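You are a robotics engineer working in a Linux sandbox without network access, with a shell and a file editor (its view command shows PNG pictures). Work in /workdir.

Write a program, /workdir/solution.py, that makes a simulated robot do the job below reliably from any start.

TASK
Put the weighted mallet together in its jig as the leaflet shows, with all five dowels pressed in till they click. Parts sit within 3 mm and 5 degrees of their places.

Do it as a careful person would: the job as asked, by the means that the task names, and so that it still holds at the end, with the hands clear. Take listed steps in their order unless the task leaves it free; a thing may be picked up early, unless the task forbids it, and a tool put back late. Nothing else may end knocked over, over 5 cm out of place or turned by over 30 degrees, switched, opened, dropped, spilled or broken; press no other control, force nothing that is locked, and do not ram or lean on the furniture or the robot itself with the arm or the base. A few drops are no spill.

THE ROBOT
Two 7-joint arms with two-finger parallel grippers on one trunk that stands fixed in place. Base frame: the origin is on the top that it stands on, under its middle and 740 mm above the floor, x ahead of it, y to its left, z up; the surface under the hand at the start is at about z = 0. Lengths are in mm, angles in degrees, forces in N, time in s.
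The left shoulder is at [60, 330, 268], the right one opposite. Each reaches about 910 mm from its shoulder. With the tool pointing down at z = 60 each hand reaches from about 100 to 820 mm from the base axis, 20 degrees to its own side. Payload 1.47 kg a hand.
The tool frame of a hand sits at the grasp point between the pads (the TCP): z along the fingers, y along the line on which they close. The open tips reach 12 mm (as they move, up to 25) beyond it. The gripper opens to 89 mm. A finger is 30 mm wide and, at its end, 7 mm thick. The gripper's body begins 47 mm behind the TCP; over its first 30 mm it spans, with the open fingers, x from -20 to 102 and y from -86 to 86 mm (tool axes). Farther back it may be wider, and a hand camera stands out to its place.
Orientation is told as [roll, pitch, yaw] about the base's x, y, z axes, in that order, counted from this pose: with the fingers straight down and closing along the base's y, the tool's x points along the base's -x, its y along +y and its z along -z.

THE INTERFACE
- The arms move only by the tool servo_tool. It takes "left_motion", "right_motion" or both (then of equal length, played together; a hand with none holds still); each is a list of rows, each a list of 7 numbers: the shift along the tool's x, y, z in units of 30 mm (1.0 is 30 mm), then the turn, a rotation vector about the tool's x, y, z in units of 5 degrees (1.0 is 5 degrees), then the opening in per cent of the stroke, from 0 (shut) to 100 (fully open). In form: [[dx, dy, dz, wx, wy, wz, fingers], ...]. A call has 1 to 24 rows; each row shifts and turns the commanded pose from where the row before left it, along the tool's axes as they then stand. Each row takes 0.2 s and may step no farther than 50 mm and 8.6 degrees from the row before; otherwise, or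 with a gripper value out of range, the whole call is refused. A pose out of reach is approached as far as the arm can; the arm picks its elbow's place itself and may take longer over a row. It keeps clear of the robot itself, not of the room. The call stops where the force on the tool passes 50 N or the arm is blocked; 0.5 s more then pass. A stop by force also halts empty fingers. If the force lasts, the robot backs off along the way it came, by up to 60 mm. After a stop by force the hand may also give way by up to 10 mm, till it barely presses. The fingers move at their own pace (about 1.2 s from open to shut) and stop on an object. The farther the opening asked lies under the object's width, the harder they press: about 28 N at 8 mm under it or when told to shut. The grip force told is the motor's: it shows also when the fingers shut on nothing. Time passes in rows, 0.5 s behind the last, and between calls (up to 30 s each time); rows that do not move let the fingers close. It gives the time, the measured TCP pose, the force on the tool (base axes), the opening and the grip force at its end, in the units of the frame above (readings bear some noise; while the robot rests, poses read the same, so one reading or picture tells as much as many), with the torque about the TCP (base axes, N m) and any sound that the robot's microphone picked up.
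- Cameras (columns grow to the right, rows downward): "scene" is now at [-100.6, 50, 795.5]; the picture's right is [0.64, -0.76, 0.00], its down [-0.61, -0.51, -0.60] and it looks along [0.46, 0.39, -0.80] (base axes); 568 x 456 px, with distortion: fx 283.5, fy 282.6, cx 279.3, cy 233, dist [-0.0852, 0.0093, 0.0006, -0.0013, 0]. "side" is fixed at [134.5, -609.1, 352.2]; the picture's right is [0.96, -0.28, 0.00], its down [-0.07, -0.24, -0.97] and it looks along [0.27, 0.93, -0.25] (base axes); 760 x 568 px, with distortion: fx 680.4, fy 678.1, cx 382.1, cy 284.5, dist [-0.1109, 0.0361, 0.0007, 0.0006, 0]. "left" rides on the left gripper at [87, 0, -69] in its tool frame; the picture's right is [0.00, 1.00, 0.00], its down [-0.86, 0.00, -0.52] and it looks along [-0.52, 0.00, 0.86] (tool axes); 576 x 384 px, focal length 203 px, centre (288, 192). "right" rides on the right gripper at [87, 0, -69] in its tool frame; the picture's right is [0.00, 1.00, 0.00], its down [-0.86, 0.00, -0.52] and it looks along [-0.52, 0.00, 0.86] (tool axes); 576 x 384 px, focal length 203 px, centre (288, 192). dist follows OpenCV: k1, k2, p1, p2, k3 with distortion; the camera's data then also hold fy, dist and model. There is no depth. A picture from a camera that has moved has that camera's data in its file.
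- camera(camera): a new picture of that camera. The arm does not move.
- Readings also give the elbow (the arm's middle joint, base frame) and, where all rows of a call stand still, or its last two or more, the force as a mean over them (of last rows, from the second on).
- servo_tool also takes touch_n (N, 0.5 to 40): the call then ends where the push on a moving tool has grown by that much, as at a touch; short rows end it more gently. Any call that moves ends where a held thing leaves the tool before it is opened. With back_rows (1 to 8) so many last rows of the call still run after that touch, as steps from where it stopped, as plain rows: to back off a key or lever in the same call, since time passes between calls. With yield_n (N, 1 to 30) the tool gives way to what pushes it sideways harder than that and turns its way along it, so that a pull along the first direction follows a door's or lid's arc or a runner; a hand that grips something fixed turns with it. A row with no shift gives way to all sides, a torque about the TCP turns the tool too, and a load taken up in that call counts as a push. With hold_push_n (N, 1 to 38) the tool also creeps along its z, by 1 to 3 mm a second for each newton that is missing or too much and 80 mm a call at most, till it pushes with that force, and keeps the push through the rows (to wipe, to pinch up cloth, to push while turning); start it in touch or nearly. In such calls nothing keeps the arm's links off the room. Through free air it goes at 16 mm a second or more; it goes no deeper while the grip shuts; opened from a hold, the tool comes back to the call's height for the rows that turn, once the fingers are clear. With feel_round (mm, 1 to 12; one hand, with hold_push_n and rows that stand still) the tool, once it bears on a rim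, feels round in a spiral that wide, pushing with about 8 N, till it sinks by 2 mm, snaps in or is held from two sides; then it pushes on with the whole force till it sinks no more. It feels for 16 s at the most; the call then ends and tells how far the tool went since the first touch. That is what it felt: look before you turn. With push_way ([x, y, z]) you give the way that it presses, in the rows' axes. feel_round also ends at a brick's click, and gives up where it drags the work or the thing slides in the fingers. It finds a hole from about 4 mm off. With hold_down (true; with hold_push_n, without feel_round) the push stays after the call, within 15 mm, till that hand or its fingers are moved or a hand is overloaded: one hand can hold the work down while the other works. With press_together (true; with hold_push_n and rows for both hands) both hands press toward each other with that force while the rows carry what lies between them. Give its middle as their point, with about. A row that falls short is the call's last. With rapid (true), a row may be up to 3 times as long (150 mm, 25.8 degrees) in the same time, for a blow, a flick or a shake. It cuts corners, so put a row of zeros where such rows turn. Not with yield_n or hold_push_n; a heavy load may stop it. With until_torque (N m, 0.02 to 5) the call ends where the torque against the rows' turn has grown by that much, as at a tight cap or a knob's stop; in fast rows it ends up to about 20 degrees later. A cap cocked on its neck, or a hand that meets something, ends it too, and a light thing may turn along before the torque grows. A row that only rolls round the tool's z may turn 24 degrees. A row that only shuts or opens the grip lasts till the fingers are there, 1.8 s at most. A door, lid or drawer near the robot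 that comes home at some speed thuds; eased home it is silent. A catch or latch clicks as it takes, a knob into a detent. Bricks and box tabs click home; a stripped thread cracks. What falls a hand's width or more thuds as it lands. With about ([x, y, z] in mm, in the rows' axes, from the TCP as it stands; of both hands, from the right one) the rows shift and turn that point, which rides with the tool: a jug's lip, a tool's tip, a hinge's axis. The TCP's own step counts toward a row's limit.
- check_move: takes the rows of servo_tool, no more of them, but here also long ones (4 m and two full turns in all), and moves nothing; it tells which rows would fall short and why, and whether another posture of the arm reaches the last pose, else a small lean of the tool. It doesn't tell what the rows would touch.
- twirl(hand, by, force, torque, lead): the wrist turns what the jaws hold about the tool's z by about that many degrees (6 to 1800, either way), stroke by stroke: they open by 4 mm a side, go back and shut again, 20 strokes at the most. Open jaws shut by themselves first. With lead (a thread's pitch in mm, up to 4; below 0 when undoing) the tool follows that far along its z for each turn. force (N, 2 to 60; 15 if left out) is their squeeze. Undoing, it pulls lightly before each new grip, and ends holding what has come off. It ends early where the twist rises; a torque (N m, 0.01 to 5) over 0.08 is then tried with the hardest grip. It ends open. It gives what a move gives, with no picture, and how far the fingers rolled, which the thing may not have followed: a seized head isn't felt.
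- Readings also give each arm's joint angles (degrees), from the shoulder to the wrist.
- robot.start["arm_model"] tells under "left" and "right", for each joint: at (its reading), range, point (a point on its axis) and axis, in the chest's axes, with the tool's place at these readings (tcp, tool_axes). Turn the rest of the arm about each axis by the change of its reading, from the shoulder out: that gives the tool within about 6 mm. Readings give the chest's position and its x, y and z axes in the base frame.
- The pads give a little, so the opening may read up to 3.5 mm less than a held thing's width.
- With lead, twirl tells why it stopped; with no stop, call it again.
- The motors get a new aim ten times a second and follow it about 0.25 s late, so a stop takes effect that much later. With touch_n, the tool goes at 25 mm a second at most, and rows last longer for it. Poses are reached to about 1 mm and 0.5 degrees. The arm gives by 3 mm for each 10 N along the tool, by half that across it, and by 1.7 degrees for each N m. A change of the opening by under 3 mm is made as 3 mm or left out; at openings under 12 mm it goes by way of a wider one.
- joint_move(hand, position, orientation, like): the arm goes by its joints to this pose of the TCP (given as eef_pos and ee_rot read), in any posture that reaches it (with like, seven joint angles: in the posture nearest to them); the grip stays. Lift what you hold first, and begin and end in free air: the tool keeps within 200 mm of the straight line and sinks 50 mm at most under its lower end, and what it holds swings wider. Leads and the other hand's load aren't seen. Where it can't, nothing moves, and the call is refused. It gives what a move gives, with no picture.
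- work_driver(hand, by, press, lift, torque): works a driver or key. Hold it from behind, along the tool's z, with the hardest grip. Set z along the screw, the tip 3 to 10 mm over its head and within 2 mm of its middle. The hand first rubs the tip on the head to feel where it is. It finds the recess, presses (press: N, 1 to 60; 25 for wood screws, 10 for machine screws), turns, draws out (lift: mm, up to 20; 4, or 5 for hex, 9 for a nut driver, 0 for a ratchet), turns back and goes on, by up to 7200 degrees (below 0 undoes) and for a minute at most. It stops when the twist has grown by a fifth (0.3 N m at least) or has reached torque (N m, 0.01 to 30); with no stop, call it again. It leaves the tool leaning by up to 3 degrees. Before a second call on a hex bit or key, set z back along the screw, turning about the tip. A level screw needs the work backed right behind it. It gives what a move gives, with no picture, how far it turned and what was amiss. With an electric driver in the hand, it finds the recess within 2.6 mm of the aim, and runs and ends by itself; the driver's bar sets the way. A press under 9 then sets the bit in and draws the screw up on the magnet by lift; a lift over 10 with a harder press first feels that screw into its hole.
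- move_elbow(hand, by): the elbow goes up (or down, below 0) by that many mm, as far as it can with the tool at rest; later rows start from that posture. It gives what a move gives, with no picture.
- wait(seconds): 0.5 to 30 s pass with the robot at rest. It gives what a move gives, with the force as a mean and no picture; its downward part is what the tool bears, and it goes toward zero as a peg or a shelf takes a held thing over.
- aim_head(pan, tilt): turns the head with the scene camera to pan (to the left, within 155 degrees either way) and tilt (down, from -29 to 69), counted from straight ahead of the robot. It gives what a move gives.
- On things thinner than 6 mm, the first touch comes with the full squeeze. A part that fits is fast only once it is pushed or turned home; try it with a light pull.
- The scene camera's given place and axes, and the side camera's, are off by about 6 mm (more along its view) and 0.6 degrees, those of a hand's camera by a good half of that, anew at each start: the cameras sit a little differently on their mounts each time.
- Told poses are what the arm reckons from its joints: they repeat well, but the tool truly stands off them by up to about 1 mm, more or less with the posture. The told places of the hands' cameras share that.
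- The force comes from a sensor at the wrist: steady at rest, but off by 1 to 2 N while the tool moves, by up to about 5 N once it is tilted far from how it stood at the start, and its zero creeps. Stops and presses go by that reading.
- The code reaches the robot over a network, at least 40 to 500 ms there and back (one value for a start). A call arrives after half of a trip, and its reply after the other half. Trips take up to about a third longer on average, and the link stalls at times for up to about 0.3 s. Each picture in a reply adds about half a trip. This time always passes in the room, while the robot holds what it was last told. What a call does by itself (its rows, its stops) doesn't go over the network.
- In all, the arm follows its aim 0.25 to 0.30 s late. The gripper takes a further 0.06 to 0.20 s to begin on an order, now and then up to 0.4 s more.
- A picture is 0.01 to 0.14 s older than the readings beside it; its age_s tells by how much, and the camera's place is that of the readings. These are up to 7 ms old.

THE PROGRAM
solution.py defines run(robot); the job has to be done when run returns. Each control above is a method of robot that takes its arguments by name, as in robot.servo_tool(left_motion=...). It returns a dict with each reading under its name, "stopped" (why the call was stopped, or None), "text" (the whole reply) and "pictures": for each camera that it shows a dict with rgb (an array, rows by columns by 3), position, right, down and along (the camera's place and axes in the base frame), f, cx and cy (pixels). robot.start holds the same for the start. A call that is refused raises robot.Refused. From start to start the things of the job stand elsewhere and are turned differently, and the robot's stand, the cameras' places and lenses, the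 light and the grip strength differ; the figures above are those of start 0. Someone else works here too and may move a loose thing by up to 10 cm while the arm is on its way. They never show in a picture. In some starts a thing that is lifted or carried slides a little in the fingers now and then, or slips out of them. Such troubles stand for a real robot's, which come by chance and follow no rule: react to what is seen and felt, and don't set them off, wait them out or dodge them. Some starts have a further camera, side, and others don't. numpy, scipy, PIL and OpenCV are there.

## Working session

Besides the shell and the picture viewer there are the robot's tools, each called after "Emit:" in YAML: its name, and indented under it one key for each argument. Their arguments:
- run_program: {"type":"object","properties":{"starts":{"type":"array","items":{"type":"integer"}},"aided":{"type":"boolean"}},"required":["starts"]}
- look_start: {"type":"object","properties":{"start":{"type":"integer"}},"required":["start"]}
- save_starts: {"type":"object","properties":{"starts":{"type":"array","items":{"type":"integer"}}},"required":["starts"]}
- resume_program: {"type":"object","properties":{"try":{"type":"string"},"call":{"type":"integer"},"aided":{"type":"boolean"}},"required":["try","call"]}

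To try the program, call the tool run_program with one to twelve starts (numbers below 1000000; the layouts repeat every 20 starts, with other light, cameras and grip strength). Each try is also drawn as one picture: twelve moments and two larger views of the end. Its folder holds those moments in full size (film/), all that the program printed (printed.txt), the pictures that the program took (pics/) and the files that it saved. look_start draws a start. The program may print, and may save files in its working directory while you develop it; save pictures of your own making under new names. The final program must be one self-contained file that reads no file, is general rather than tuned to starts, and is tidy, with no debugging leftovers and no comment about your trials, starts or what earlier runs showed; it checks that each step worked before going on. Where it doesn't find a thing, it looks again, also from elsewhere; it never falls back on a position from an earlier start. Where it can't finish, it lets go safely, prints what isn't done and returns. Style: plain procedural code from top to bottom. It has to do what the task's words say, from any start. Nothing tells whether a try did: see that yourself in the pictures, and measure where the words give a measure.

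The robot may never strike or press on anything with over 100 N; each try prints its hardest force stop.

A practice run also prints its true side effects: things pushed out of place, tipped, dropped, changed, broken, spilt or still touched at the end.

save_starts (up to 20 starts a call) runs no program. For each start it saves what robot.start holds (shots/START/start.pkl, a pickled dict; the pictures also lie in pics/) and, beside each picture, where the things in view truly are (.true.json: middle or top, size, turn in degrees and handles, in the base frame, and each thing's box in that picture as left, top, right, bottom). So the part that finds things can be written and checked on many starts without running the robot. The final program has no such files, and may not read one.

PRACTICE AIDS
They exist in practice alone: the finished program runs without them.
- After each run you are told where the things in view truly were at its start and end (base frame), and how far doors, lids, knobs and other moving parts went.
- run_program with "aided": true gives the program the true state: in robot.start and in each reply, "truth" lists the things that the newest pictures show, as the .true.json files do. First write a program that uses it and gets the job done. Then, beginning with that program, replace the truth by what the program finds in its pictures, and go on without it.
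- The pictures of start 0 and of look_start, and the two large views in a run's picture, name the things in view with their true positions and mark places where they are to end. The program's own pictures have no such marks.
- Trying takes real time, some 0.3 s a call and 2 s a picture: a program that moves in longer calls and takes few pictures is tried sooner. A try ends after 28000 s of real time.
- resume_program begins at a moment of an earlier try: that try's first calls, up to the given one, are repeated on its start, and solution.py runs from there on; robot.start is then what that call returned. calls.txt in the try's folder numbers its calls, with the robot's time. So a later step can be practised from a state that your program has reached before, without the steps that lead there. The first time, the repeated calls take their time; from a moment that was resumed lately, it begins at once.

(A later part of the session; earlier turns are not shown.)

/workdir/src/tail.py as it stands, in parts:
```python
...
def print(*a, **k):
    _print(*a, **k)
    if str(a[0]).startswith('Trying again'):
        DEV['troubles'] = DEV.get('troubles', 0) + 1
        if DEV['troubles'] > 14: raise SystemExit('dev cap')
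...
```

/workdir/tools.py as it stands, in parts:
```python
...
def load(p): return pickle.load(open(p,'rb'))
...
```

```bash
cd /workdir; cat src/x_flip.py; ls runs; cat runs/010_start*/printed.txt | cut -c1-330 | tail -60; cat t2.py; cat dev.py
```

```text
def jm(like, note=''):
    like = np.array(like, float); pose = forward('left', like)[0]
    angles = Rotation.from_matrix((pose @ FINGERS_DOWN)[:3, :3]).as_euler('xyz', degrees=True)
    t0 = robot_state['reading']['time_s']; j0 = joints_of('left')
    try:
        s = _call('joint_move', hand='left', position=pose[:3, 3].tolist(), orientation=angles.tolist(), like=like.tolist())
        robot_state['aim']['left'] = pose
        print('  OK ', note, r1(j0, 0), '->', r1(like, 0), 'got', r1(joints_of('left'), 0), 'pos', r1(pose[:3, 3], 0), 'tilt %.0f' % angle_between(pose[:3, 2], (0, 0, -1)), 'dt %.1f' % (robot_state['reading']['time_s'] - t0), s)
        return True
    except Refusal as e:
        print('  REF', note, r1(j0, 0), '->', r1(like, 0), 'pos', r1(pose[:3, 3], 0), 'tilt %.0f' % angle_between(pose[:3, 2], (0, 0, -1)))
        return False
def series():
    A = [-17, -23, 33, 140, -106, -16, -115]
    for B in ([-13, -17, 17, 136, -53, 13, -62], [-13, -17, 17, 136, -53, 25, -62], [-17, -23, 33, 140, -106, 16, -115], [-17, -23, 33, 140, -106, 2, -115]):
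        jm([0, -20, 0, 140, -50, -20, -50]); jm(A); jm(B, '***')
    print(' gates')
    for a, b in (([20, -20, 0, 150, 0, 30, 0], [20, -20, 0, 150, -160, -30, -160]), ([20, -20, 0, 150, 0, 30, 0], [20, -20, 0, 150, 160, -30, 160]), ([20, -20, 0, 145, 0, 45, 0], [20, -20, 0, 145, 160, -45, 160])):
        jm(a); jm(b, 'flip'); jm(a, 'back')
    print(' steps')
    for j in ([20, -20, 0, 150, 0, 30, 0], [20, -20, 0, 150, 80, 15, 80], [20, -20, 0, 150, 80, -15, 80], [20, -20, 0, 150, 160, -30, 160], [20, -20, 0, 150, 80, -15, 80], [20, -20, 0, 150, 80, 15, 80], [20, -20, 0, 150, 0, 30, 0]):
        jm(j)
def run(robot):
    begin(robot); survey()
    part = max(all_of('block'), key=lambda t: middle_of(t)[0])
    site = site_at(jig_pose() @ shift(-110, 0, 16), range(0, 360, 45))
    for _ in range(3):
        try:
            free_hands()
            if part.get('lost'): seek(part, site)
            plan, view = line_up_over(part, site)
            pick_up(part, plan, view)
            jm([20, -20, 0, 150, 0, 30, 0])
            print('LOADED'); series()
            print(' tilts')
            for j6 in (20, 10, 0, -10, -20, -30, -40):
                jm([20, -20, 0, 150, 0, j6, 0])
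            return
        except Trouble as t: print(t)
002_start1
003_start0
004_start0
005_start20
006_start1
007_start0
007_start1
008_start0
008_start1
008_start2
008_start5
009_start2
010_start2
survey [53s] mount [4.9, 1.3, -5.5] [0.18, -0.11, -0.19]
   ('jig', [464.1, 349.8, 0.0], -0.0) 
   ('rack', [379.2, 189.5, 0.0], 0.08) 
   ('wall', [0.0, 739.8, 0.0], 0.0) 
   ('leaflet', [570.1, 441.8, 0.0], -4.0) 
   ('leaflet', [582.1, -368.2, 0.0], -0.0) 
   marked cheek [121.4, 613.2, 9.0] yaw 140.1 tilt 0.0 | err [0.4, 0.2, 0.0] dyaw 0.1 ttilt 0 
   red cheek [395.8, 596.0, 9.0] yaw 62.9 tilt 0.0 | err [-0.2, 0.0, 0.0] dyaw -0.1 ttilt 0 
   handle [261.0, 489.3, 11.0] yaw 4.2 tilt 0.0 | err [-0.0, 0.3, 0.0] dyaw -0.8 ttilt 0 
   block [458.2, 66.3, 11.0] yaw 49.6 tilt 0.0 | err [0.2, -0.7, 0.0] dyaw -0.4 ttilt 0 
   block [263.6, 104.6, 11.0] yaw 66.8 tilt 0.0 | err [-0.4, -0.4, 0.0] dyaw -0.2 ttilt 0 
   weight [222.2, 195.6, 10.5] yaw -0.0 tilt 0.0 | err [-0.8, -0.4, -0.5] ttilt 0 
   weight [500.1, 251.7, 10.5] yaw -0.0 tilt 0.0 | err [-0.9, -0.3, -0.5] ttilt 0 
    look 8 line_up_over [75s]
  confirm True [0.89, 0.85, 0.12] block [458.2, 66.3, 11.0] yaw 49.5 tilt 0.0 | err [0.2, -0.7, 0.0] dyaw -0.5 ttilt 0
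  pick left spare [354.0, 350.0, 16.0] head -40 tilt 0 w 58+20 tcp [0.0, 0.0, 28.1]
  OK   [32.0, 10.0, 1.0, 125.0, -0.0, 45.0, -7.0] -> [20.0, -20.0, 0.0, 150.0, 0.0, 30.0, 0.0] got [20.0, -20.0, 0.0, 150.0, 0.0, 30.0, -0.0] pos [452.0, 187.0, 195.0] tilt 20 dt 1.9 
LOADED
  OK   [20.0, -20.0, 0.0, 150.0, 0.0, 30.0, -0.0] -> [0.0, -20.0, 0.0, 140.0, -50.0, -20.0, -50.0] got [1.0, -20.0, -1.0, 140.0, -48.0, -20.0, -52.0] pos [573.0, 211.0, 441.0] tilt 74 dt 2.7 
  REF  [1.0, -20.0, -1.0, 140.0, -48.0, -20.0, -52.0] -> [-17.0, -23.0, 33.0, 140.0, -106.0, -16.0, -115.0] pos [465.0, 84.0, 282.0] tilt 53
  OK  *** [1.0, -20.0, -1.0, 140.0, -48.0, -20.0, -52.0] -> [-13.0, -17.0, 17.0, 136.0, -53.0, 13.0, -62.0] got [-14.0, -17.0, 18.0, 136.0, -54.0, 13.0, -61.0] pos [591.0, 278.0, 342.0] tilt 54 dt 2.4 
  OK   [-14.0, -17.0, 18.0, 136.0, -54.0, 13.0, -61.0] -> [0.0, -20.0, 0.0, 140.0, -50.0, -20.0, -50.0] got [-0.0, -20.0, 0.0, 140.0, -49.0, -20.0, -51.0] pos [573.0, 211.0, 441.0] tilt 74 dt 1.8 
  REF  [-0.0, -20.0, 0.0, 140.0, -49.0, -20.0, -51.0] -> [-17.0, -23.0, 33.0, 140.0, -106.0, -16.0, -115.0] pos [465.0, 84.0, 282.0] tilt 53
  OK  *** [-0.0, -20.0, 0.0, 140.0, -49.0, -20.0, -51.0] -> [-13.0, -17.0, 17.0, 136.0, -53.0, 25.0, -62.0] got [-12.0, -17.0, 16.0, 136.0, -53.0, 25.0, -62.0] pos [576.0, 324.0, 319.0] tilt 50 dt 2.5 
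  OK   [-12.0, -17.0, 16.0, 136.0, -53.0, 25.0, -62.0] -> [0.0, -20.0, 0.0, 140.0, -50.0, -20.0, -50.0] got [-0.0, -20.0, 1.0, 140.0, -49.0, -20.0, -51.0] pos [573.0, 211.0, 441.0] tilt 74 dt 2.0 
  REF  [-0.0, -20.0, 1.0, 140.0, -49.0, -20.0, -51.0] -> [-17.0, -23.0, 33.0, 140.0, -106.0, -16.0, -115.0] pos [465.0, 84.0, 282.0] tilt 53
  REF *** [-0.0, -20.0, 1.0, 140.0, -49.0, -20.0, -51.0] -> [-17.0, -23.0, 33.0, 140.0, -106.0, 16.0, -115.0] pos [549.0, 192.0, 321.0] tilt 69
  OK   [-0.0, -20.0, 1.0, 140.0, -49.0, -20.0, -51.0] -> [0.0, -20.0, 0.0, 140.0, -50.0, -20.0, -50.0] got [0.0, -20.0, -0.0, 140.0, -49.0, -20.0, -51.0] pos [573.0, 211.0, 441.0] tilt 74 dt 2.1 
  REF  [0.0, -20.0, -0.0, 140.0, -49.0, -20.0, -51.0] -> [-17.0, -23.0, 33.0, 140.0, -106.0, -16.0, -115.0] pos [465.0, 84.0, 282.0] tilt 53
  REF *** [0.0, -20.0, -0.0, 140.0, -49.0, -20.0, -51.0] -> [-17.0, -23.0, 33.0, 140.0, -106.0, 2.0, -115.0] pos [520.0, 141.0, 298.0] tilt 61
 gates
  OK   [0.0, -20.0, -0.0, 140.0, -49.0, -20.0, -51.0] -> [20.0, -20.0, 0.0, 150.0, 0.0, 30.0, 0.0] got [20.0, -20.0, 1.0, 150.0, 0.0, 30.0, 0.0] pos [452.0, 187.0, 195.0] tilt 20 dt 3.6 
  REF flip [20.0, -20.0, 1.0, 150.0, 0.0, 30.0, 0.0] -> [20.0, -20.0, 0.0, 150.0, -160.0, -30.0, -160.0] pos [302.0, 173.0, 151.0] tilt 24
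  OK  back [20.0, -20.0, 1.0, 150.0, 0.0, 30.0, 0.0] -> [20.0, -20.0, 0.0, 150.0, 0.0, 30.0, 0.0] got [20.0, -20.0, 1.0, 150.0, 0.0, 30.0, 0.0] pos [452.0, 187.0, 195.0] tilt 20 dt 1.8 
  OK   [20.0, -20.0, 1.0, 150.0, 0.0, 30.0, 0.0] -> [20.0, -20.0, 0.0, 150.0, 0.0, 30.0, 0.0] got [19.0, -20.0, 1.0, 150.0, 0.0, 30.0, 0.0] pos [452.0, 187.0, 195.0] tilt 20 dt 1.2 
  REF flip [19.0, -20.0, 1.0, 150.0, 0.0, 30.0, 0.0] -> [20.0, -20.0, 0.0, 150.0, 160.0, -30.0, 160.0] pos [347.0, 294.0, 151.0] tilt 24
  OK  back [19.0, -20.0, 1.0, 150.0, 0.0, 30.0, 0.0] -> [20.0, -20.0, 0.0, 150.0, 0.0, 30.0, 0.0] got [19.0, -20.0, 1.0, 150.0, 0.0, 30.0, 0.0] pos [452.0, 187.0, 195.0] tilt 20 dt 1.7 
  OK   [19.0, -20.0, 1.0, 150.0, 0.0, 30.0, 0.0] -> [20.0, -20.0, 0.0, 145.0, 0.0, 45.0, 0.0] got [19.0, -20.0, 1.0, 145.0, 0.0, 45.0, 0.0] pos [428.0, 196.0, 199.0] tilt 10 dt 1.6 
  REF flip [19.0, -20.0, 1.0, 145.0, 0.0, 45.0, 0.0] -> [20.0, -20.0, 0.0, 145.0, 160.0, -45.0, 160.0] pos [322.0, 318.0, 183.0] tilt 18
  OK  back [19.0, -20.0, 1.0, 145.0, 0.0, 45.0, 0.0] -> [20.0, -20.0, 0.0, 145.0, 0.0, 45.0, 0.0] got [19.0, -20.0, 1.0, 145.0, 0.0, 45.0, 0.0] pos [428.0, 196.0, 199.0] tilt 10 dt 1.6 
 steps
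  OK   [19.0, -20.0, 1.0, 145.0, 0.0, 45.0, 0.0] -> [20.0, -20.0, 0.0, 150.0, 0.0, 30.0, 0.0] got [19.0, -20.0, 1.0, 150.0, 0.0, 30.0, -0.0] pos [452.0, 187.0, 195.0] tilt 20 dt 1.6 
    jm left [496.0, 182.0, 236.0] like [20.0, -20.0, 0.0, 150.0, 80.0, 15.0, 80.0] got [20.0, -20.0, -0.0, 150.0, 80.0, 15.0, 80.0] 
  OK   [19.0, -20.0, 1.0, 150.0, 0.0, 30.0, -0.0] -> [20.0, -20.0, 0.0, 150.0, 80.0, 15.0, 80.0] got [20.0, -20.0, -0.0, 150.0, 80.0, 15.0, 80.0] pos [496.0, 182.0, 236.0] tilt 49 dt 3.7 
    jm left [524.0, 305.0, 278.0] like [20.0, -20.0, 0.0, 150.0, 80.0, -15.0, 80.0] got [19.0, -20.0, 1.0, 150.0, 81.0, -15.0, 80.0] 
  OK   [20.0, -20.0, -0.0, 150.0, 80.0, 15.0, 80.0] -> [20.0, -20.0, 0.0, 150.0, 80.0, -15.0, 80.0] got [19.0, -20.0, 1.0, 150.0, 81.0, -15.0, 80.0] pos [524.0, 305.0, 278.0] tilt 54 dt 1.8 
  REF  [19.0, -20.0, 1.0, 150.0, 81.0, -15.0, 80.0] -> [20.0, -20.0, 0.0, 150.0, 160.0, -30.0, 160.0] pos [347.0, 294.0, 151.0] tilt 24
    jm left [524.0, 305.0, 278.0] like [20.0, -20.0, 0.0, 150.0, 80.0, -15.0, 80.0] got [19.0, -20.0, 1.0, 150.0, 81.0, -15.0, 80.0] 
  OK   [19.0, -20.0, 1.0, 150.0, 81.0, -15.0, 80.0] -> [20.0, -20.0, 0.0, 150.0, 80.0, -15.0, 80.0] got [19.0, -20.0, 1.0, 150.0, 81.0, -15.0, 80.0] pos [524.0, 305.0, 278.0] tilt 54 dt 1.6 
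    jm left [496.0, 182.0, 236.0] like [20.0, -20.0, 0.0, 150.0, 80.0, 15.0, 80.0] got [21.0, -20.0, -1.0, 150.0, 80.0, 15.0, 80.0] 
  OK   [19.0, -20.0, 1.0, 150.0, 81.0, -15.0, 80.0] -> [20.0, -20.0, 0.0, 150.0, 80.0, 15.0, 80.0] got [21.0, -20.0, -1.0, 150.0, 80.0, 15.0, 80.0] pos [496.0, 182.0, 236.0] tilt 49 dt 1.8 
  OK   [21.0, -20.0, -1.0, 150.0, 80.0, 15.0, 80.0] -> [20.0, -20.0, 0.0, 150.0, 0.0, 30.0, 0.0] got [19.0, -20.0, 1.0, 150.0, 1.0, 30.0, -0.0] pos [452.0, 187.0, 195.0] tilt 20 dt 3.8 
 tilts
  OK   [19.0, -20.0, 1.0, 150.0, 1.0, 30.0, -0.0] -> [20.0, -20.0, 0.0, 150.0, 0.0, 20.0, 0.0] got [19.0, -20.0, 1.0, 150.0, 1.0, 20.0, -1.0] pos [483.0, 176.0, 225.0] tilt 30 dt 1.3 
  OK   [19.0, -20.0, 1.0, 150.0, 1.0, 20.0, -1.0] -> [20.0, -20.0, 0.0, 150.0, 0.0, 10.0, 0.0] got [19.0, -20.0, 1.0, 150.0, 2.0, 10.0, -1.0] pos [509.0, 166.0, 260.0] tilt 40 dt 1.4 
  OK   [19.0, -20.0, 1.0, 150.0, 2.0, 10.0, -1.0] -> [20.0, -20.0, 0.0, 150.0, 0.0, 0.0, 0.0] got [20.0, -20.0, 0.0, 150.0, 2.0, 0.0, -2.0] pos [529.0, 159.0, 300.0] tilt 50 dt 1.3 
  OK   [20.0, -20.0, 0.0, 150.0, 2.0, 0.0, -2.0] -> [20.0, -20.0, 0.0, 150.0, 0.0, -10.0, 0.0] got [21.0, -20.0, -0.0, 150.0, 2.0, -10.0, -2.0] pos [542.0, 154.0, 343.0] tilt 60 dt 1.4 
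  OK   [21.0, -20.0, -0.0, 150.0, 2.0, -10.0, -2.0] -> [20.0, -20.0, 0.0, 150.0, 0.0, -20.0, 0.0] got [22.0, -20.0, -1.0, 150.0, 2.0, -20.0, -2.0] pos [548.0, 152.0, 388.0] tilt 70 dt 1.4 
  OK   [22.0, -20.0, -1.0, 150.0, 2.0, -20.0, -2.0] -> [20.0, -20.0, 0.0, 150.0, 0.0, -30.0, 0.0] got [22.0, -20.0, -1.0, 150.0, 1.0, -30.0, -1.0] pos [546.0, 153.0, 433.0] tilt 80 dt 1.4 
  OK   [22.0, -20.0, -1.0, 150.0, 1.0, -30.0, -1.0] -> [20.0, -20.0, 0.0, 150.0, 0.0, -40.0, 0.0] got [22.0, -20.0, -1.0, 150.0, 1.0, -40.0, -1.0] pos [537.0, 156.0, 477.0] tilt 90 dt 1.4 
exec(open('/workdir/dev.py').read())
NAMES={'marked cheek':('marked cheek',-90),'red cheek':('red cheek',-90),'mallet handle':('handle',90),'core block':('block',90),'brass weight':('weight',0)}
def setup(s):
    st=load(f'shots/{s}/start.pkl'); begin(Mock(st)); robot_state['reading']=dict(st)
    J=true_jig(s); jig=shift(*J)
    things.append(dict(kind='jig',pose=jig,fixed=True)); things.append(dict(kind='rack',pose=jig@shift(-85,-160),fixed=True))
    things.append(dict(kind='wall',pose=shift(y=J[1]+390)))
    things.append(dict(kind='leaflet',pose=jig@shift(116,-715)@turn(y=36)))
    things.extend(dict(kind='dowel', pose=all_of('rack')[0]['pose'] @ shift(x, y, 4)) for x, y in RACK_HOLES)
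    for n,p,sz,yaw in L[s]:
        if n=='leaflet' and p[1]>J[1]-400: things.append(dict(kind='leaflet',pose=shift(p[0],p[1])@turn(z=yaw+90)@shift(-92)@turn(y=36)))
        if n in NAMES:
            k,d=NAMES[n]; things.append(dict(kind=k,pose=shift(p[0],p[1])@turn(z=yaw+d)@shift(95 if k=='handle' else 0)))
            robot_state['spots'].append(middle_of(things[-1])*(1,1,0))
    robot_state['calibrated']={'left','right'}
LOG=[]
def set_arm(hand,joints):
    tool=forward(hand,joints)[0]; r=robot_state['reading']
    r[hand+'_joint angles']=list(joints); r[hand+'_eef_pos']=list(tool[:3,3]); r[hand+'_ee_rot']=list(Rotation.from_matrix((tool@FINGERS_DOWN)[:3,:3]).as_euler('xyz',degrees=True))
    robot_state['aim'][hand]=tool
    for h,l in robot_state['load'].items(): l['thing']['pose']=tool_of(h)@l['grip']
def call(control,**a):
    if control=='joint_move':
        LOG.append(np.round(a['like']).astype(int).tolist()); set_arm(a['hand'],np.array(a['like']))
    return ''
def glide(hand,target,stride=20,touch=None):
    j=solve_joints(hand,target,joints_of(hand))
    if j is None: print('   GLIDE FAIL'); return False
    set_arm(hand,j); return False
def look(hand): return dict(hand=hand)
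def sim_step(step,part=None,verbose=False):
    if part is None:
        part=min([t for t in all_of(step[0]) if not t.get('fixed')],key=lambda t:middle_of(t)[0])
    for k in range(4):
        t0=time.time(); LOG.clear()
        park('right')
        plan=next_move(part,site_of(step)); hand=plan['hand']; site=plan['site']; tp=time.time()-t0
        hover=hover_over(plan['tool'])
        travel(hand,hover,posture_for(hand,[plan['tool'],hover],obstacles_for(hand,part))); n1=len(LOG); j1=LOG[-1]
        glide(hand,plan['tool'])
        grip=grip_of(part,plan['tool']); robot_state['load'][hand]=dict(thing=part,grip=grip,width=plan['width']); robot_state['reading'][hand+'_finger_gap']=plan['width']
        low = pose_at(site, site['release']) @ inverse(grip)
        hover = raised(pose_at(site, site['entry'] + 16) @ inverse(grip), outline_of(hand))
        travel(hand, hover, posture_for(hand, [low, hover], surroundings(hand)))
        glide(hand,low); robot_state['load'].clear(); part['pose']=pose_at(site,0); rise(hand); robot_state['reading'][hand+'_finger_gap']=STROKE
        tl=angle_between(plan['tool'][:3,2],(0,0,-1)); g=inverse(grip)
        odd=hand!='left' or not site['final'] or tl>1 or plan['spare']<20 or len(LOG)>2 or abs(j1[4])>90 or abs(j1[2])>1 or time.time()-t0>2
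        if odd or verbose: print('  ',step[0],hand,'final' if site['final'] else 'spare %s'%np.round(site['frame'][:3,3]),'at',np.round(plan['tool'][:3,3]),'head %.0f tilt %.0f'%(heading_of(plan['tool'][:3,0]),tl),'w',plan['width'],'spare',plan['spare'],'tcp in part',np.round(g[:3,3],1),'put head %.0f'%heading_of(low[:3,0]),'ways',n1,len(LOG)-n1,j1,'t %.1f %.1f'%(tp,time.time()-t0))
        if site['final']: part['fixed']=True; return
    print('   NOT DONE')
if __name__=='__main__':
  for s in map(int,sys.argv[1:]):
    setup(s); print('layout',s)
    try:
        park('right'); print('   park',LOG); LOG.clear()
        n=len(looks_round('left', carried(jig_pose(), (-70, -60, 0)), 170, (90, 0, -90)))+len(overview()); print('   views',n,len(LOG))
        for step in STEPS: sim_step(step,verbose=s==0)
    except Trouble as e: print('   TROUBLE',e)
"""offline harness: exec the sources"""
import pickle, json, time, sys
src=''.join(open(f'/workdir/src/{p}.py').read() for p in ('p1','p2','p3','p4') if __import__('os').path.exists(f'/workdir/src/{p}.py'))
exec(compile(src,'sol','exec'))
from tools import load, sheet, gam
from lay import L
class Mock:
    class Refused(Exception): pass
    def __init__(s,start): s.start=start
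def true_jig(s):
    d=[i[1] for i in L[s%20] if i[0]=='dowel']
    kx=380 if min(abs(np.array([p[0] for p in d])[:,None]-np.array([308,344,380,416,452])).min(1))<2 else 330
    p=d[0];i=round((p[0]-kx+72)/36);ky=p[1]-(22 if i%2==0 else -22)
    return np.array([kx+85,ky+160.])
def draw(view,rgb,ths,scale=2,g=0.7):
    im=cv2.resize(gam(np.asarray(rgb),g),None,fx=scale,fy=scale,interpolation=cv2.INTER_CUBIC)
    for t in ths:
        if 'edges' in KINDS[t['kind']]:
            pts,_=edges_facing(t['kind'],t['pose'],camera_of(view)[:3,3])
            if not len(pts): continue
            pts=pts[in_sight(view,pts,blockers_of(t))]
        elif t['kind'] in('leaflet','wall'):
            b=KINDS[t['kind']]['boxes'][0]
            pts=carried(t['pose'],[(0,y,0) for y in range(-210,211,10)]+[(0,y,z) for y in (-210,210) for z in range(0,330,10)] if t['kind']=='leaflet' else [(x,0,0) for x in range(-400,400,10)])
        else: continue
        px,d=project(view,pts)
        for p in px[d>30]: cv2.circle(im,tuple(int(v) for v in np.clip(np.round(((p+0.5)*scale-0.5)*16),-1e6,1e6)),16,(0,0,255) if t['kind']!='dowel' else (255,0,255),-1,cv2.LINE_AA,4)
    return im
def restore(path):
    """put the state of a saved look back; gives view, record"""
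    d=load(path)
    if 'model' not in robot_state: begin(Mock(load('/workdir/shots/0/start.pkl')))
    robot_state['reading']=d['reading']; things[:]=d['things']; robot_state['mount']=dict(d['mount']); robot_state['grey']=d['grey']
    robot_state['load']={}
    if d['held']: robot_state['load'][d['hand']]=dict(thing=things[d['held'][0]],grip=d['held'][1],width=d['held'][2])
    return view_from(d['hand'],d['pic']),d
def show(paths,out='v/a.png',cols=2,crop=None,scale=2,marks=True):
    ims=[]
    for p in paths:
        v,d=restore(p); im=draw(v,d['pic']['rgb'],others_than() if marks else [],scale)
        if crop: im=im[crop[2]*scale:crop[3]*scale,crop[0]*scale:crop[1]*scale]
        im=np.ascontiguousarray(im); cv2.putText(im,p[-8:-4],(5,18),0,0.6,(255,255,0),2); ims.append(im)
    sheet(ims,cols,out)
```

```bash
cd /workdir; cat runs/009_start*/printed.txt | cut -c1-400 | tail -50; grep -h REFUSED runs/008*/printed.txt | cut -c1-500 | head; cat lay.py; python lay.py 2>&1 | head -60
```

```text
  OK   [20.0, -20.0, -0.0, 150.0, 0.0, 30.0, -0.0] -> [20.0, -20.0, 0.0, 150.0, 0.0, 30.0, 0.0] got [20.0, -20.0, -0.0, 150.0, 0.0, 30.0, -0.0] pos [452.0, 187.0, 195.0] tilt 20 dt 1.2 
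    jm left [347.0, 294.0, 151.0] like [20.0, -20.0, 0.0, 150.0, 160.0, -30.0, 160.0] got [18.0, -20.0, 2.0, 150.0, 161.0, -30.0, 159.0] 
  OK  flip [20.0, -20.0, -0.0, 150.0, 0.0, 30.0, -0.0] -> [20.0, -20.0, 0.0, 150.0, 160.0, -30.0, 160.0] got [18.0, -20.0, 2.0, 150.0, 161.0, -30.0, 159.0] pos [347.0, 294.0, 151.0] tilt 24 dt 4.5 
  OK  back [18.0, -20.0, 2.0, 150.0, 161.0, -30.0, 159.0] -> [20.0, -20.0, 0.0, 150.0, 0.0, 30.0, 0.0] got [19.0, -20.0, 1.0, 150.0, 0.0, 30.0, -0.0] pos [452.0, 187.0, 195.0] tilt 20 dt 4.3 
  OK   [19.0, -20.0, 1.0, 150.0, 0.0, 30.0, -0.0] -> [20.0, -20.0, 0.0, 145.0, 0.0, 45.0, 0.0] got [19.0, -20.0, 1.0, 145.0, 0.0, 45.0, -0.0] pos [428.0, 196.0, 199.0] tilt 10 dt 1.5 
    jm left [322.0, 318.0, 183.0] like [20.0, -20.0, 0.0, 145.0, 160.0, -45.0, 160.0] got [18.0, -20.0, 1.0, 145.0, 161.0, -45.0, 159.0] 
  OK  flip [19.0, -20.0, 1.0, 145.0, 0.0, 45.0, -0.0] -> [20.0, -20.0, 0.0, 145.0, 160.0, -45.0, 160.0] got [18.0, -20.0, 1.0, 145.0, 161.0, -45.0, 159.0] pos [322.0, 318.0, 183.0] tilt 18 dt 4.3 
  OK  back [18.0, -20.0, 1.0, 145.0, 161.0, -45.0, 159.0] -> [20.0, -20.0, 0.0, 145.0, 0.0, 45.0, 0.0] got [19.0, -20.0, 1.0, 145.0, 1.0, 45.0, -1.0] pos [428.0, 196.0, 199.0] tilt 10 dt 5.1 
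 steps
  OK   [19.0, -20.0, 1.0, 145.0, 1.0, 45.0, -1.0] -> [20.0, -20.0, 0.0, 150.0, 0.0, 30.0, 0.0] got [19.0, -20.0, 1.0, 150.0, 1.0, 30.0, -1.0] pos [452.0, 187.0, 195.0] tilt 20 dt 1.5 
    jm left [496.0, 182.0, 236.0] like [20.0, -20.0, 0.0, 150.0, 80.0, 15.0, 80.0] got [22.0, -20.0, -2.0, 150.0, 79.0, 14.0, 81.0] 
  OK   [19.0, -20.0, 1.0, 150.0, 1.0, 30.0, -1.0] -> [20.0, -20.0, 0.0, 150.0, 80.0, 15.0, 80.0] got [22.0, -20.0, -2.0, 150.0, 79.0, 14.0, 81.0] pos [496.0, 182.0, 236.0] tilt 49 dt 2.8 
    jm left [524.0, 305.0, 278.0] like [20.0, -20.0, 0.0, 150.0, 80.0, -15.0, 80.0] got [16.0, -20.0, 3.0, 150.0, 82.0, -13.0, 78.0] 
  OK   [22.0, -20.0, -2.0, 150.0, 79.0, 14.0, 81.0] -> [20.0, -20.0, 0.0, 150.0, 80.0, -15.0, 80.0] got [16.0, -20.0, 3.0, 150.0, 82.0, -13.0, 78.0] pos [524.0, 305.0, 278.0] tilt 54 dt 2.2 
    jm left [347.0, 294.0, 151.0] like [20.0, -20.0, 0.0, 150.0, 160.0, -30.0, 160.0] got [20.0, -20.0, 0.0, 150.0, 160.0, -30.0, 160.0] 
  OK   [16.0, -20.0, 3.0, 150.0, 82.0, -13.0, 78.0] -> [20.0, -20.0, 0.0, 150.0, 160.0, -30.0, 160.0] got [20.0, -20.0, 0.0, 150.0, 160.0, -30.0, 160.0] pos [347.0, 294.0, 151.0] tilt 24 dt 2.8 
    jm left [524.0, 305.0, 278.0] like [20.0, -20.0, 0.0, 150.0, 80.0, -15.0, 80.0] got [17.0, -20.0, 2.0, 150.0, 81.0, -14.0, 80.0] 
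  OK   [20.0, -20.0, 0.0, 150.0, 160.0, -30.0, 160.0] -> [20.0, -20.0, 0.0, 150.0, 80.0, -15.0, 80.0] got [17.0, -20.0, 2.0, 150.0, 81.0, -14.0, 80.0] pos [524.0, 305.0, 278.0] tilt 54 dt 2.7 
    jm left [496.0, 182.0, 236.0] like [20.0, -20.0, 0.0, 150.0, 80.0, 15.0, 80.0] got [21.0, -20.0, -1.0, 150.0, 79.0, 14.0, 80.0] 
  OK   [17.0, -20.0, 2.0, 150.0, 81.0, -14.0, 80.0] -> [20.0, -20.0, 0.0, 150.0, 80.0, 15.0, 80.0] got [21.0, -20.0, -1.0, 150.0, 79.0, 14.0, 80.0] pos [496.0, 182.0, 236.0] tilt 49 dt 1.8 
  OK   [21.0, -20.0, -1.0, 150.0, 79.0, 14.0, 80.0] -> [20.0, -20.0, 0.0, 150.0, 0.0, 30.0, 0.0] got [19.0, -20.0, 2.0, 150.0, 1.0, 30.0, -1.0] pos [452.0, 187.0, 195.0] tilt 20 dt 2.8 
    look 8 line_up_over [150s]
  confirm True [0.87, 0.83, 0.12] block [457.9, 66.3, 11.0] yaw 49.7 tilt 0.0 | err [-0.1, -0.7, 0.0] dyaw -0.3 ttilt 0
  pick left spare [354.0, 350.0, 16.0] head -40 tilt 0 w 58+20 tcp [0.0, 0.0, 28.1]
Traceback (most recent call last):
  File "solution.py", line 1622, in run
    pick_up(part, plan, view)
    ~~~~~~~^^^^^^^^^^^^^^^^^^
  File "solution.py", line 1512, in g
    r = f(*a, **k)
  File "solution.py", line 1277, in pick_up
    rise(hand)
    ~~~~^^^^^^
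  File "solution.py", line 474, in rise
    if target[2, 3] > aim[2, 3] + 2 and glide(hand, target):
                                        ~~~~~^^^^^^^^^^^^^^
  File "solution.py", line 440, in glide
    stopped = call('servo_tool', **options)
  File "solution.py", line 1538, in call
    try: return _call(control, **k)
                ~~~~~^^^^^^^^^^^^^^
  File "solution.py", line 1512, in g
    r = f(*a, **k)
  File "solution.py", line 424, in call
    raise Trouble(f"the {thing['kind']} slipped out of the fingers")
<run_path>.Trouble: the block slipped out of the fingers
    REFUSED joint_move was refused: it found no way there; nothing moved [-17.0, -13.0, 33.0, 146.0, -106.0, -16.0, -115.0] -> [-13.0, -7.0, 17.0, 142.0, -53.0, 13.0, -62.0] [558.0, 286.0, 199.0]
    REFUSED joint_move was refused: it found no way there; nothing moved [-17.0, -13.0, 33.0, 146.0, -106.0, -16.0, -115.0] -> [-5.0, -19.0, 17.0, 153.0, -53.0, 14.0, -54.0] [494.0, 243.0, 196.0]
    REFUSED joint_move was refused: it found no way there; nothing moved [12.0, -9.0, 2.0, 149.0, 131.0, -24.0, 131.0] -> [21.0, -5.0, 1.0, 145.0, 73.0, 6.0, 119.0] [522.0, 193.0, 168.0]
    REFUSED joint_move was refused: it found no way there; nothing moved [12.0, -9.0, 2.0, 149.0, 131.0, -24.0, 131.0] -> [22.0, -9.0, 1.0, 148.0, 90.0, 1.0, 98.0] [503.0, 222.0, 170.0]
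import re,ast,numpy as np,cv2
txt=open('starts.txt').read().split('--- ')[1:]
L={}
for t in txt:
    ls=t.split('\n');s=int(ls[0].split()[0]);items=[]
    for l in ls[2:]:
        m=re.match(r'\s+([a-z ]+) (\[.*?\]) (\[.*?\]) (\S+)',l)
        if m: items.append((m[1],ast.literal_eval(m[2]),ast.literal_eval(m[3]),float(m[4])))
    L[s]=items
if __name__=='__main__':
    ims=[]
    for s,items in L.items():
        im=np.full((330,460,3),255,np.uint8);sc=0.4
        def P(x,y): return (int((820-y)*sc),int((760-x)*sc))
        def box(x,y,a,b,yaw,c):
            t=np.radians(yaw);R=np.array([[np.cos(t),-np.sin(t)],[np.sin(t),np.cos(t)]])
            pts=np.array([[a,b],[a,-b],[-a,-b],[-a,b]])/2@R.T+[x,y]
            cv2.polylines(im,[np.array([P(*p) for p in pts])],True,c,1,cv2.LINE_AA)
        d=[i[1] for i in items if i[0]=='dowel']
        if d:
            kx=380 if min(abs(np.array([p[0] for p in d])[:,None]-np.array([308,344,380,416,452])).min(1))<2 else 330
            p=d[0];i=round((p[0]-kx+72)/36);ky=p[1]-(22 if i%2==0 else -22)
            jx,jy=kx+85,ky+160
            box(kx,ky,176,72,0,(0,120,200));box(jx-88.5,jy,273,170,0,(0,120,200));cv2.line(im,P(0,jy+390),P(760,jy+390),(0,0,0))
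        for n,p,sz,yaw in items:
            box(p[0],p[1],sz[0],sz[1],yaw,{'red cheek':(0,0,255),'marked cheek':(0,0,0),'brass weight':(0,200,200),'core block':(0,160,0),'mallet handle':(255,0,0)}.get(n,(150,150,150)))
        cv2.circle(im,P(60,330),25,(0,0,0));cv2.circle(im,P(60,-330),25,(0,0,0));cv2.circle(im,P(0,0),15,(0,0,0));cv2.circle(im,P(60,330),int(215*sc),(200,200,255));cv2.circle(im,P(60,330),int(700*sc),(200,200,255))
        cv2.putText(im,str(s),(5,20),0,0.7,(0,0,0));cv2.rectangle(im,(0,0),(459,329),(0,0,0));ims.append(im)
    cv2.imwrite('v/lay.png',np.vstack([np.hstack(ims[i:i+4]) for i in range(0,20,4)]))
```

```bash
cd /workdir; grep -n -B2 -A0 "Trying again" runs/00[5-8]*/printed.txt | cut -c1-260 | head -120; python - <<'E'
import pickle
s=pickle.load(open('/workdir/shots/0/start.pkl','rb'))
print(s['arm_model']['left'])
E
```

```text
runs/006_start1/printed.txt-33-  confirm True [0.83, 0.79, 0.32] marked cheek [255.5, 421.6, 9.0] yaw 138.2 tilt 0.0 | err [-0.5, -0.4, -0.0] dyaw 0.2 ttilt 0
runs/006_start1/printed.txt-34-  pick left final head 48 tilt 0 w 58+20 tcp [0.0, 0.0, 27.1]
runs/006_start1/printed.txt:35:Trying again, as the marked cheek slipped out of the fingers.
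--
runs/006_start1/printed.txt-99-    look 26 line_up_over [197s]
runs/006_start1/printed.txt-100-  confirm False [0.24, 0.0, 0.0] dowel [255.3, 10.9, 27.0] yaw 0.0 tilt 0.0 | err [-88.7, 42.9, -4.0] ttilt 0
runs/006_start1/printed.txt:101:Trying again, as the dowel is not where it was.
--
runs/006_start1/printed.txt-122-    look 38 look_at [244s]
runs/006_start1/printed.txt-123-    look 39 look_at [247s]
runs/006_start1/printed.txt:124:Trying again, as joint_move was refused: it found no way there; nothing moved.
--
runs/006_start1/printed.txt-137-  settled 0.63 (3 views) dowel [228.3, -151.7, 2.5] yaw 99.8 tilt 88.8 | err [-115.7, -119.7, -28.5] ttilt 0
runs/006_start1/printed.txt-138-  seek found dowel [228.3, -151.7, 2.5] yaw 99.8 tilt 88.8 | err [-115.7, -119.7, -28.5] ttilt 0
runs/006_start1/printed.txt:139:Trying again, as there is no way to take hold of the dowel.
runs/006_start1/printed.txt:140:Trying again, as there is no way to take hold of the dowel.
runs/006_start1/printed.txt:141:Trying again, as there is no way to take hold of the dowel.
runs/006_start1/printed.txt:142:Trying again, as there is no way to take hold of the dowel.
runs/006_start1/printed.txt:143:Trying again, as there is no way to take hold of the dowel.
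runs/006_start1/printed.txt:144:Trying again, as there is no way to take hold of the dowel.
runs/006_start1/printed.txt:145:Trying again, as there is no way to take hold of the dowel.
runs/006_start1/printed.txt:146:Trying again, as there is no way to take hold of the dowel.
runs/006_start1/printed.txt:147:Trying again, as there is no way to take hold of the dowel.
runs/006_start1/printed.txt:148:Trying again, as there is no way to take hold of the dowel.
--
runs/007_start0/printed.txt-31-  confirm True [0.84, 0.8, 0.32] marked cheek [167.9, 525.5, 9.0] yaw 111.6 tilt 0.0 | err [-0.1, -0.5, 0.0] dyaw -0.4 ttilt 0
runs/007_start0/printed.txt-32-  pick left final head 22 tilt 0 w 58+20 tcp [0.0, 0.0, 27.1]
runs/007_start0/printed.txt:33:Trying again, as the marked cheek slipped out of the fingers.
--
runs/007_start0/printed.txt-225-    look 66 inspect [802s]
runs/007_start0/printed.txt-226-  inspect 4.6 [0.62, 0.7, 0.71, 0.19, 0.16, 0.35, 0.31] off [-0.0, 0.9, 4.6] weight [463.5, 292.2, 41.1] yaw 0.1 tilt 0.1 | err [-2.5, 1.2, 4.1] ttilt 0
runs/007_start0/printed.txt:227:Trying again, as the weight does not sit in its place.
runs/007_start0/printed.txt:228:Trying again, as there is no way to take hold of the weight.
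--
runs/007_start0/printed.txt-260-  settled 0.00 (15 views) weight [449.9, -130.5, 7.3] yaw -0.8 tilt 25.1 | err [-67.1, -200.5, -3.7] ttilt 0
runs/007_start0/printed.txt-261-  settled 0.00 (15 views) weight [450.9, -161.4, 4.5] yaw 0.2 tilt 8.0 | err [-66.1, -231.4, -6.5] ttilt 0
runs/007_start0/printed.txt:262:Trying again, as the weight was not found.
--
runs/007_start0/printed.txt-288-  settled 0.07 (15 views) weight [451.3, -212.5, 14.9] yaw 175.5 tilt 82.5 | err [-65.7, -282.5, 3.9] ttilt 0
runs/007_start0/printed.txt-289-  settled 0.00 (15 views) weight [449.6, -131.7, 7.1] yaw 2.5 tilt 23.2 | err [-67.4, -201.7, -3.9] ttilt 0
runs/007_start0/printed.txt:290:Trying again, as the weight was not found.
--
runs/007_start0/printed.txt-327-  settled 0.00 (15 views) weight [450.1, -168.4, -0.2] yaw -1.8 tilt 10.0 | err [-66.9, -238.4, -11.2] ttilt 0
runs/007_start0/printed.txt-328-  settled 0.00 (15 views) weight [798.6, 173.6, 10.5] yaw 0.0 tilt 0.0 | err [281.6, 103.6, -0.5] ttilt 0
runs/007_start0/printed.txt:329:Trying again, as the weight was not found.
--
runs/007_start0/printed.txt-369-  settled 0.12 (15 views) weight [450.3, -129.4, 8.5] yaw -8.7 tilt 29.8 | err [-66.7, -199.4, -2.5] ttilt 0
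runs/007_start0/printed.txt-370-  settled 0.00 (15 views) weight [798.6, 175.1, 10.5] yaw 0.0 tilt 0.0 | err [281.6, 105.1, -0.5] ttilt 0
runs/007_start0/printed.txt:371:Trying again, as the weight was not found.
--
runs/007_start0/printed.txt-408-  settled 0.00 (15 views) weight [450.5, -164.8, 4.2] yaw -0.2 tilt 6.4 | err [-66.5, -234.8, -6.8] ttilt 0
runs/007_start0/printed.txt-409-  settled 0.00 (15 views) weight [799.0, 409.3, 14.0] yaw -0.0 tilt 0.1 | err [333.0, 118.3, -23.0] ttilt 0
runs/007_start0/printed.txt:410:Trying again, as the weight was not found.
--
runs/007_start0/printed.txt-436-  settled 0.10 (15 views) weight [449.2, -132.5, 8.1] yaw 1.0 tilt 12.6 | err [-67.8, -202.5, -2.9] ttilt 0
runs/007_start0/printed.txt-437-  settled 0.00 (15 views) weight [448.5, -165.6, 4.8] yaw -0.1 tilt 12.6 | err [-68.5, -235.6, -6.2] ttilt 0
runs/007_start0/printed.txt:438:Trying again, as the weight was not found.
--
runs/007_start0/printed.txt-469-  settled 0.09 (15 views) weight [450.1, -132.2, 9.8] yaw -0.3 tilt 10.7 | err [-66.9, -202.2, -1.2] ttilt 0
runs/007_start0/printed.txt-470-  settled 0.00 (15 views) weight [449.5, -162.3, 2.0] yaw -1.0 tilt 18.7 | err [-67.5, -232.3, -9.0] ttilt 0
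runs/007_start0/printed.txt:471:Trying again, as the weight was not found.
--
runs/007_start0/printed.txt-505-  settled 0.00 (15 views) weight [450.2, -133.1, 5.2] yaw -100.1 tilt 112.3 | err [-66.8, -203.1, -5.8] ttilt 0
runs/007_start0/printed.txt-506-  settled 0.00 (15 views) weight [449.8, -157.4, 0.3] yaw 0.1 tilt 23.6 | err [-67.2, -227.4, -10.7] ttilt 0
runs/007_start0/printed.txt:507:Trying again, as the weight was not found.
--
runs/007_start0/printed.txt-541-  settled 0.07 (15 views) weight [450.2, -199.9, 12.9] yaw -88.3 tilt 124.3 | err [-66.8, -269.9, 1.9] ttilt 0
runs/007_start0/printed.txt-542-  settled 0.00 (15 views) weight [449.3, -165.7, 3.7] yaw -0.2 tilt 5.6 | err [-67.7, -235.7, -7.3] ttilt 0
runs/007_start0/printed.txt:543:Trying again, as the weight was not found.
--
runs/007_start0/printed.txt-575-  settled 0.06 (15 views) weight [449.7, -217.5, 7.2] yaw 174.7 tilt 80.1 | err [-67.3, -287.5, -3.8] ttilt 0
runs/007_start0/printed.txt-576-  settled 0.07 (15 views) weight [449.2, -167.8, 7.7] yaw 2.3 tilt 11.8 | err [-67.8, -237.8, -3.3] ttilt 0
runs/007_start0/printed.txt:577:Trying again, as the weight was not found.
--
runs/007_start1/printed.txt-36-    look 9 aim_at [68s]
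runs/007_start1/printed.txt-37-  grip 0.69 d [0.2, 0.2, 0.1] rot [0.2, 0.1, -0.3] reg [-0.2, 0.1, -0.2] marked cheek [464.1, 150.6, 91.1] yaw -179.7 tilt 0.2 | err [0.1, -0.4, 0.1] dyaw 0.3 ttilt 0
runs/007_start1/printed.txt:38:Trying again, as the marked cheek slipped out of the fingers.
--
runs/007_start1/printed.txt-88-    look 33 look_at [186s]
runs/007_start1/printed.txt-89-  settled 0.00 (3 views) marked cheek [464.3, 150.2, 17.3] yaw 0.6 tilt 0.2 | err [-0.7, 0.2, 0.3] dyaw 0.6 ttilt 0
runs/007_start1/printed.txt:90:Trying again, as the marked cheek was not found.
--
runs/007_start1/printed.txt-145-    look 57 look_at [307s]
runs/007_start1/printed.txt-146-  settled 0.00 (3 views) marked cheek [464.3, 150.3, 17.2] yaw 0.7 tilt 0.0 | err [-0.7, 0.3, 0.2] dyaw 0.7 ttilt 0
runs/007_start1/printed.txt:147:Trying again, as the marked cheek was not found.
--
runs/007_start1/printed.txt-203-    look 81 look_at [428s]
runs/007_start1/printed.txt-204-  settled 0.00 (3 views) marked cheek [464.6, 149.9, 17.4] yaw -179.4 tilt 0.0 | err [-0.4, -0.1, 0.4] dyaw 0.6 ttilt 0
runs/007_start1/printed.txt:205:Trying again, as the marked cheek was not found.
--
runs/007_start1/printed.txt-243-    look 101 look_at [515s]
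runs/007_start1/printed.txt-244-    jm left [135.0, 119.0, 240.0] like [37.0, -21.0, 25.0, 134.0, -170.0, -66.0, -113.0] got [33.0, -44.0, -10.0, 144.0, -2.0, 105.0, -30.0] stopped (left hand): the arm was blocked; the commanded pose is now the measured one
runs/007_start1/printed.txt:245:Trying again, as the arm was stopped on its way: stopped (left hand): the arm was blocked; the commanded pose is now the measured one.
--
runs/007_start1/printed.txt-293-    look 125 look_at [636s]
runs/007_start1/printed.txt-294-  settled 0.00 (3 views) marked cheek [464.4, 150.2, 17.1] yaw 0.6 tilt 0.1 | err [-0.6, 0.2, 0.1] dyaw 0.6 ttilt 0
runs/007_start1/printed.txt:295:Trying again, as the marked cheek was not found.
--
runs/007_start1/printed.txt-357-    look 149 look_at [762s]
runs/007_start1/printed.txt-358-  settled 0.00 (3 views) marked cheek [464.3, 150.3, 17.5] yaw 0.6 tilt 0.0 | err [-0.7, 0.3, 0.5] dyaw 0.6 ttilt 0
runs/007_start1/printed.txt:359:Trying again, as the marked cheek was not found.
--
runs/007_start1/printed.txt-415-    look 173 look_at [883s]
runs/007_start1/printed.txt-416-  settled 0.00 (3 views) marked cheek [464.4, 150.3, 17.3] yaw 0.6 tilt 0.1 | err [-0.6, 0.3, 0.3] dyaw 0.6 ttilt 0
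runs/007_start1/printed.txt:417:Trying again, as the marked cheek was not found.
--
runs/007_start1/printed.txt-474-    look 197 look_at [1006s]
runs/007_start1/printed.txt-475-  settled 0.00 (3 views) marked cheek [464.4, 150.3, 17.3] yaw 0.5 tilt 0.1 | err [-0.6, 0.3, 0.3] dyaw 0.5 ttilt 0
runs/007_start1/printed.txt:476:Trying again, as the marked cheek was not found.
--
runs/007_start1/printed.txt-536-    look 221 look_at [1132s]
runs/007_start1/printed.txt-537-  settled 0.00 (3 views) marked cheek [464.5, 150.2, 17.4] yaw 0.5 tilt 0.1 | err [-0.5, 0.2, 0.4] dyaw 0.5 ttilt 0
runs/007_start1/printed.txt:538:Trying again, as the marked cheek was not found.
--
runs/007_start1/printed.txt-592-    look 245 look_at [1257s]
runs/007_start1/printed.txt-593-  settled 0.00 (3 views) marked cheek [464.3, 150.2, 17.1] yaw 0.6 tilt 0.0 | err [-0.7, 0.2, 0.1] dyaw 0.6 ttilt 0
runs/007_start1/printed.txt:594:Trying again, as the marked cheek was not found.
--
runs/007_start1/printed.txt-649-    look 269 look_at [1380s]
runs/007_start1/printed.txt-650-  settled 0.00 (3 views) marked cheek [464.4, 150.2, 17.4] yaw 0.6 tilt 0.1 | err [-0.6, 0.2, 0.4] dyaw 0.6 ttilt 0
{'at': [-51.4, -22.59, 12.9, 117.54, 4.95, 84.61, 140.03], 'range': [[-175.0, 175.0], [-116.0, 118.0], [-175.0, 175.0], [-3.0, 181.0], [-175.0, 175.0], [-95.0, 178.0], [-175.0, 175.0]], 'point': [[60.0, 330.0, 0.0], [60.0, 330.0, 0.0], [-10.2, 242.0, 270.5], [28.4, 271.6, 290.2], [299.8, 490.1, 334.6], [299.8, 490.1, 334.6], [358.0, 538.8, 237.5]], 'axis': [[0.0, 0.0, -1.0], [-0.7816, 0.6238, 0.0], [0.2397, 0.3003, -0.9233], [-0.6333, 0.7692, 0.0858], [-0.7633, -0.639, 0.0948], [-0.6419, 0.7668, -0.0001], [0.0006, 0.0006, 1.0]], 'slides': [False, False, False, False, False, False, False], 'tcp': [357.9, 538.7, 87.7], 'tool_axes':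 [[-1.0, 0.0007, 0.0006], [0.0007, 1.0, -0.0006], [-0.0006, -0.0006, -1.0]]}
```

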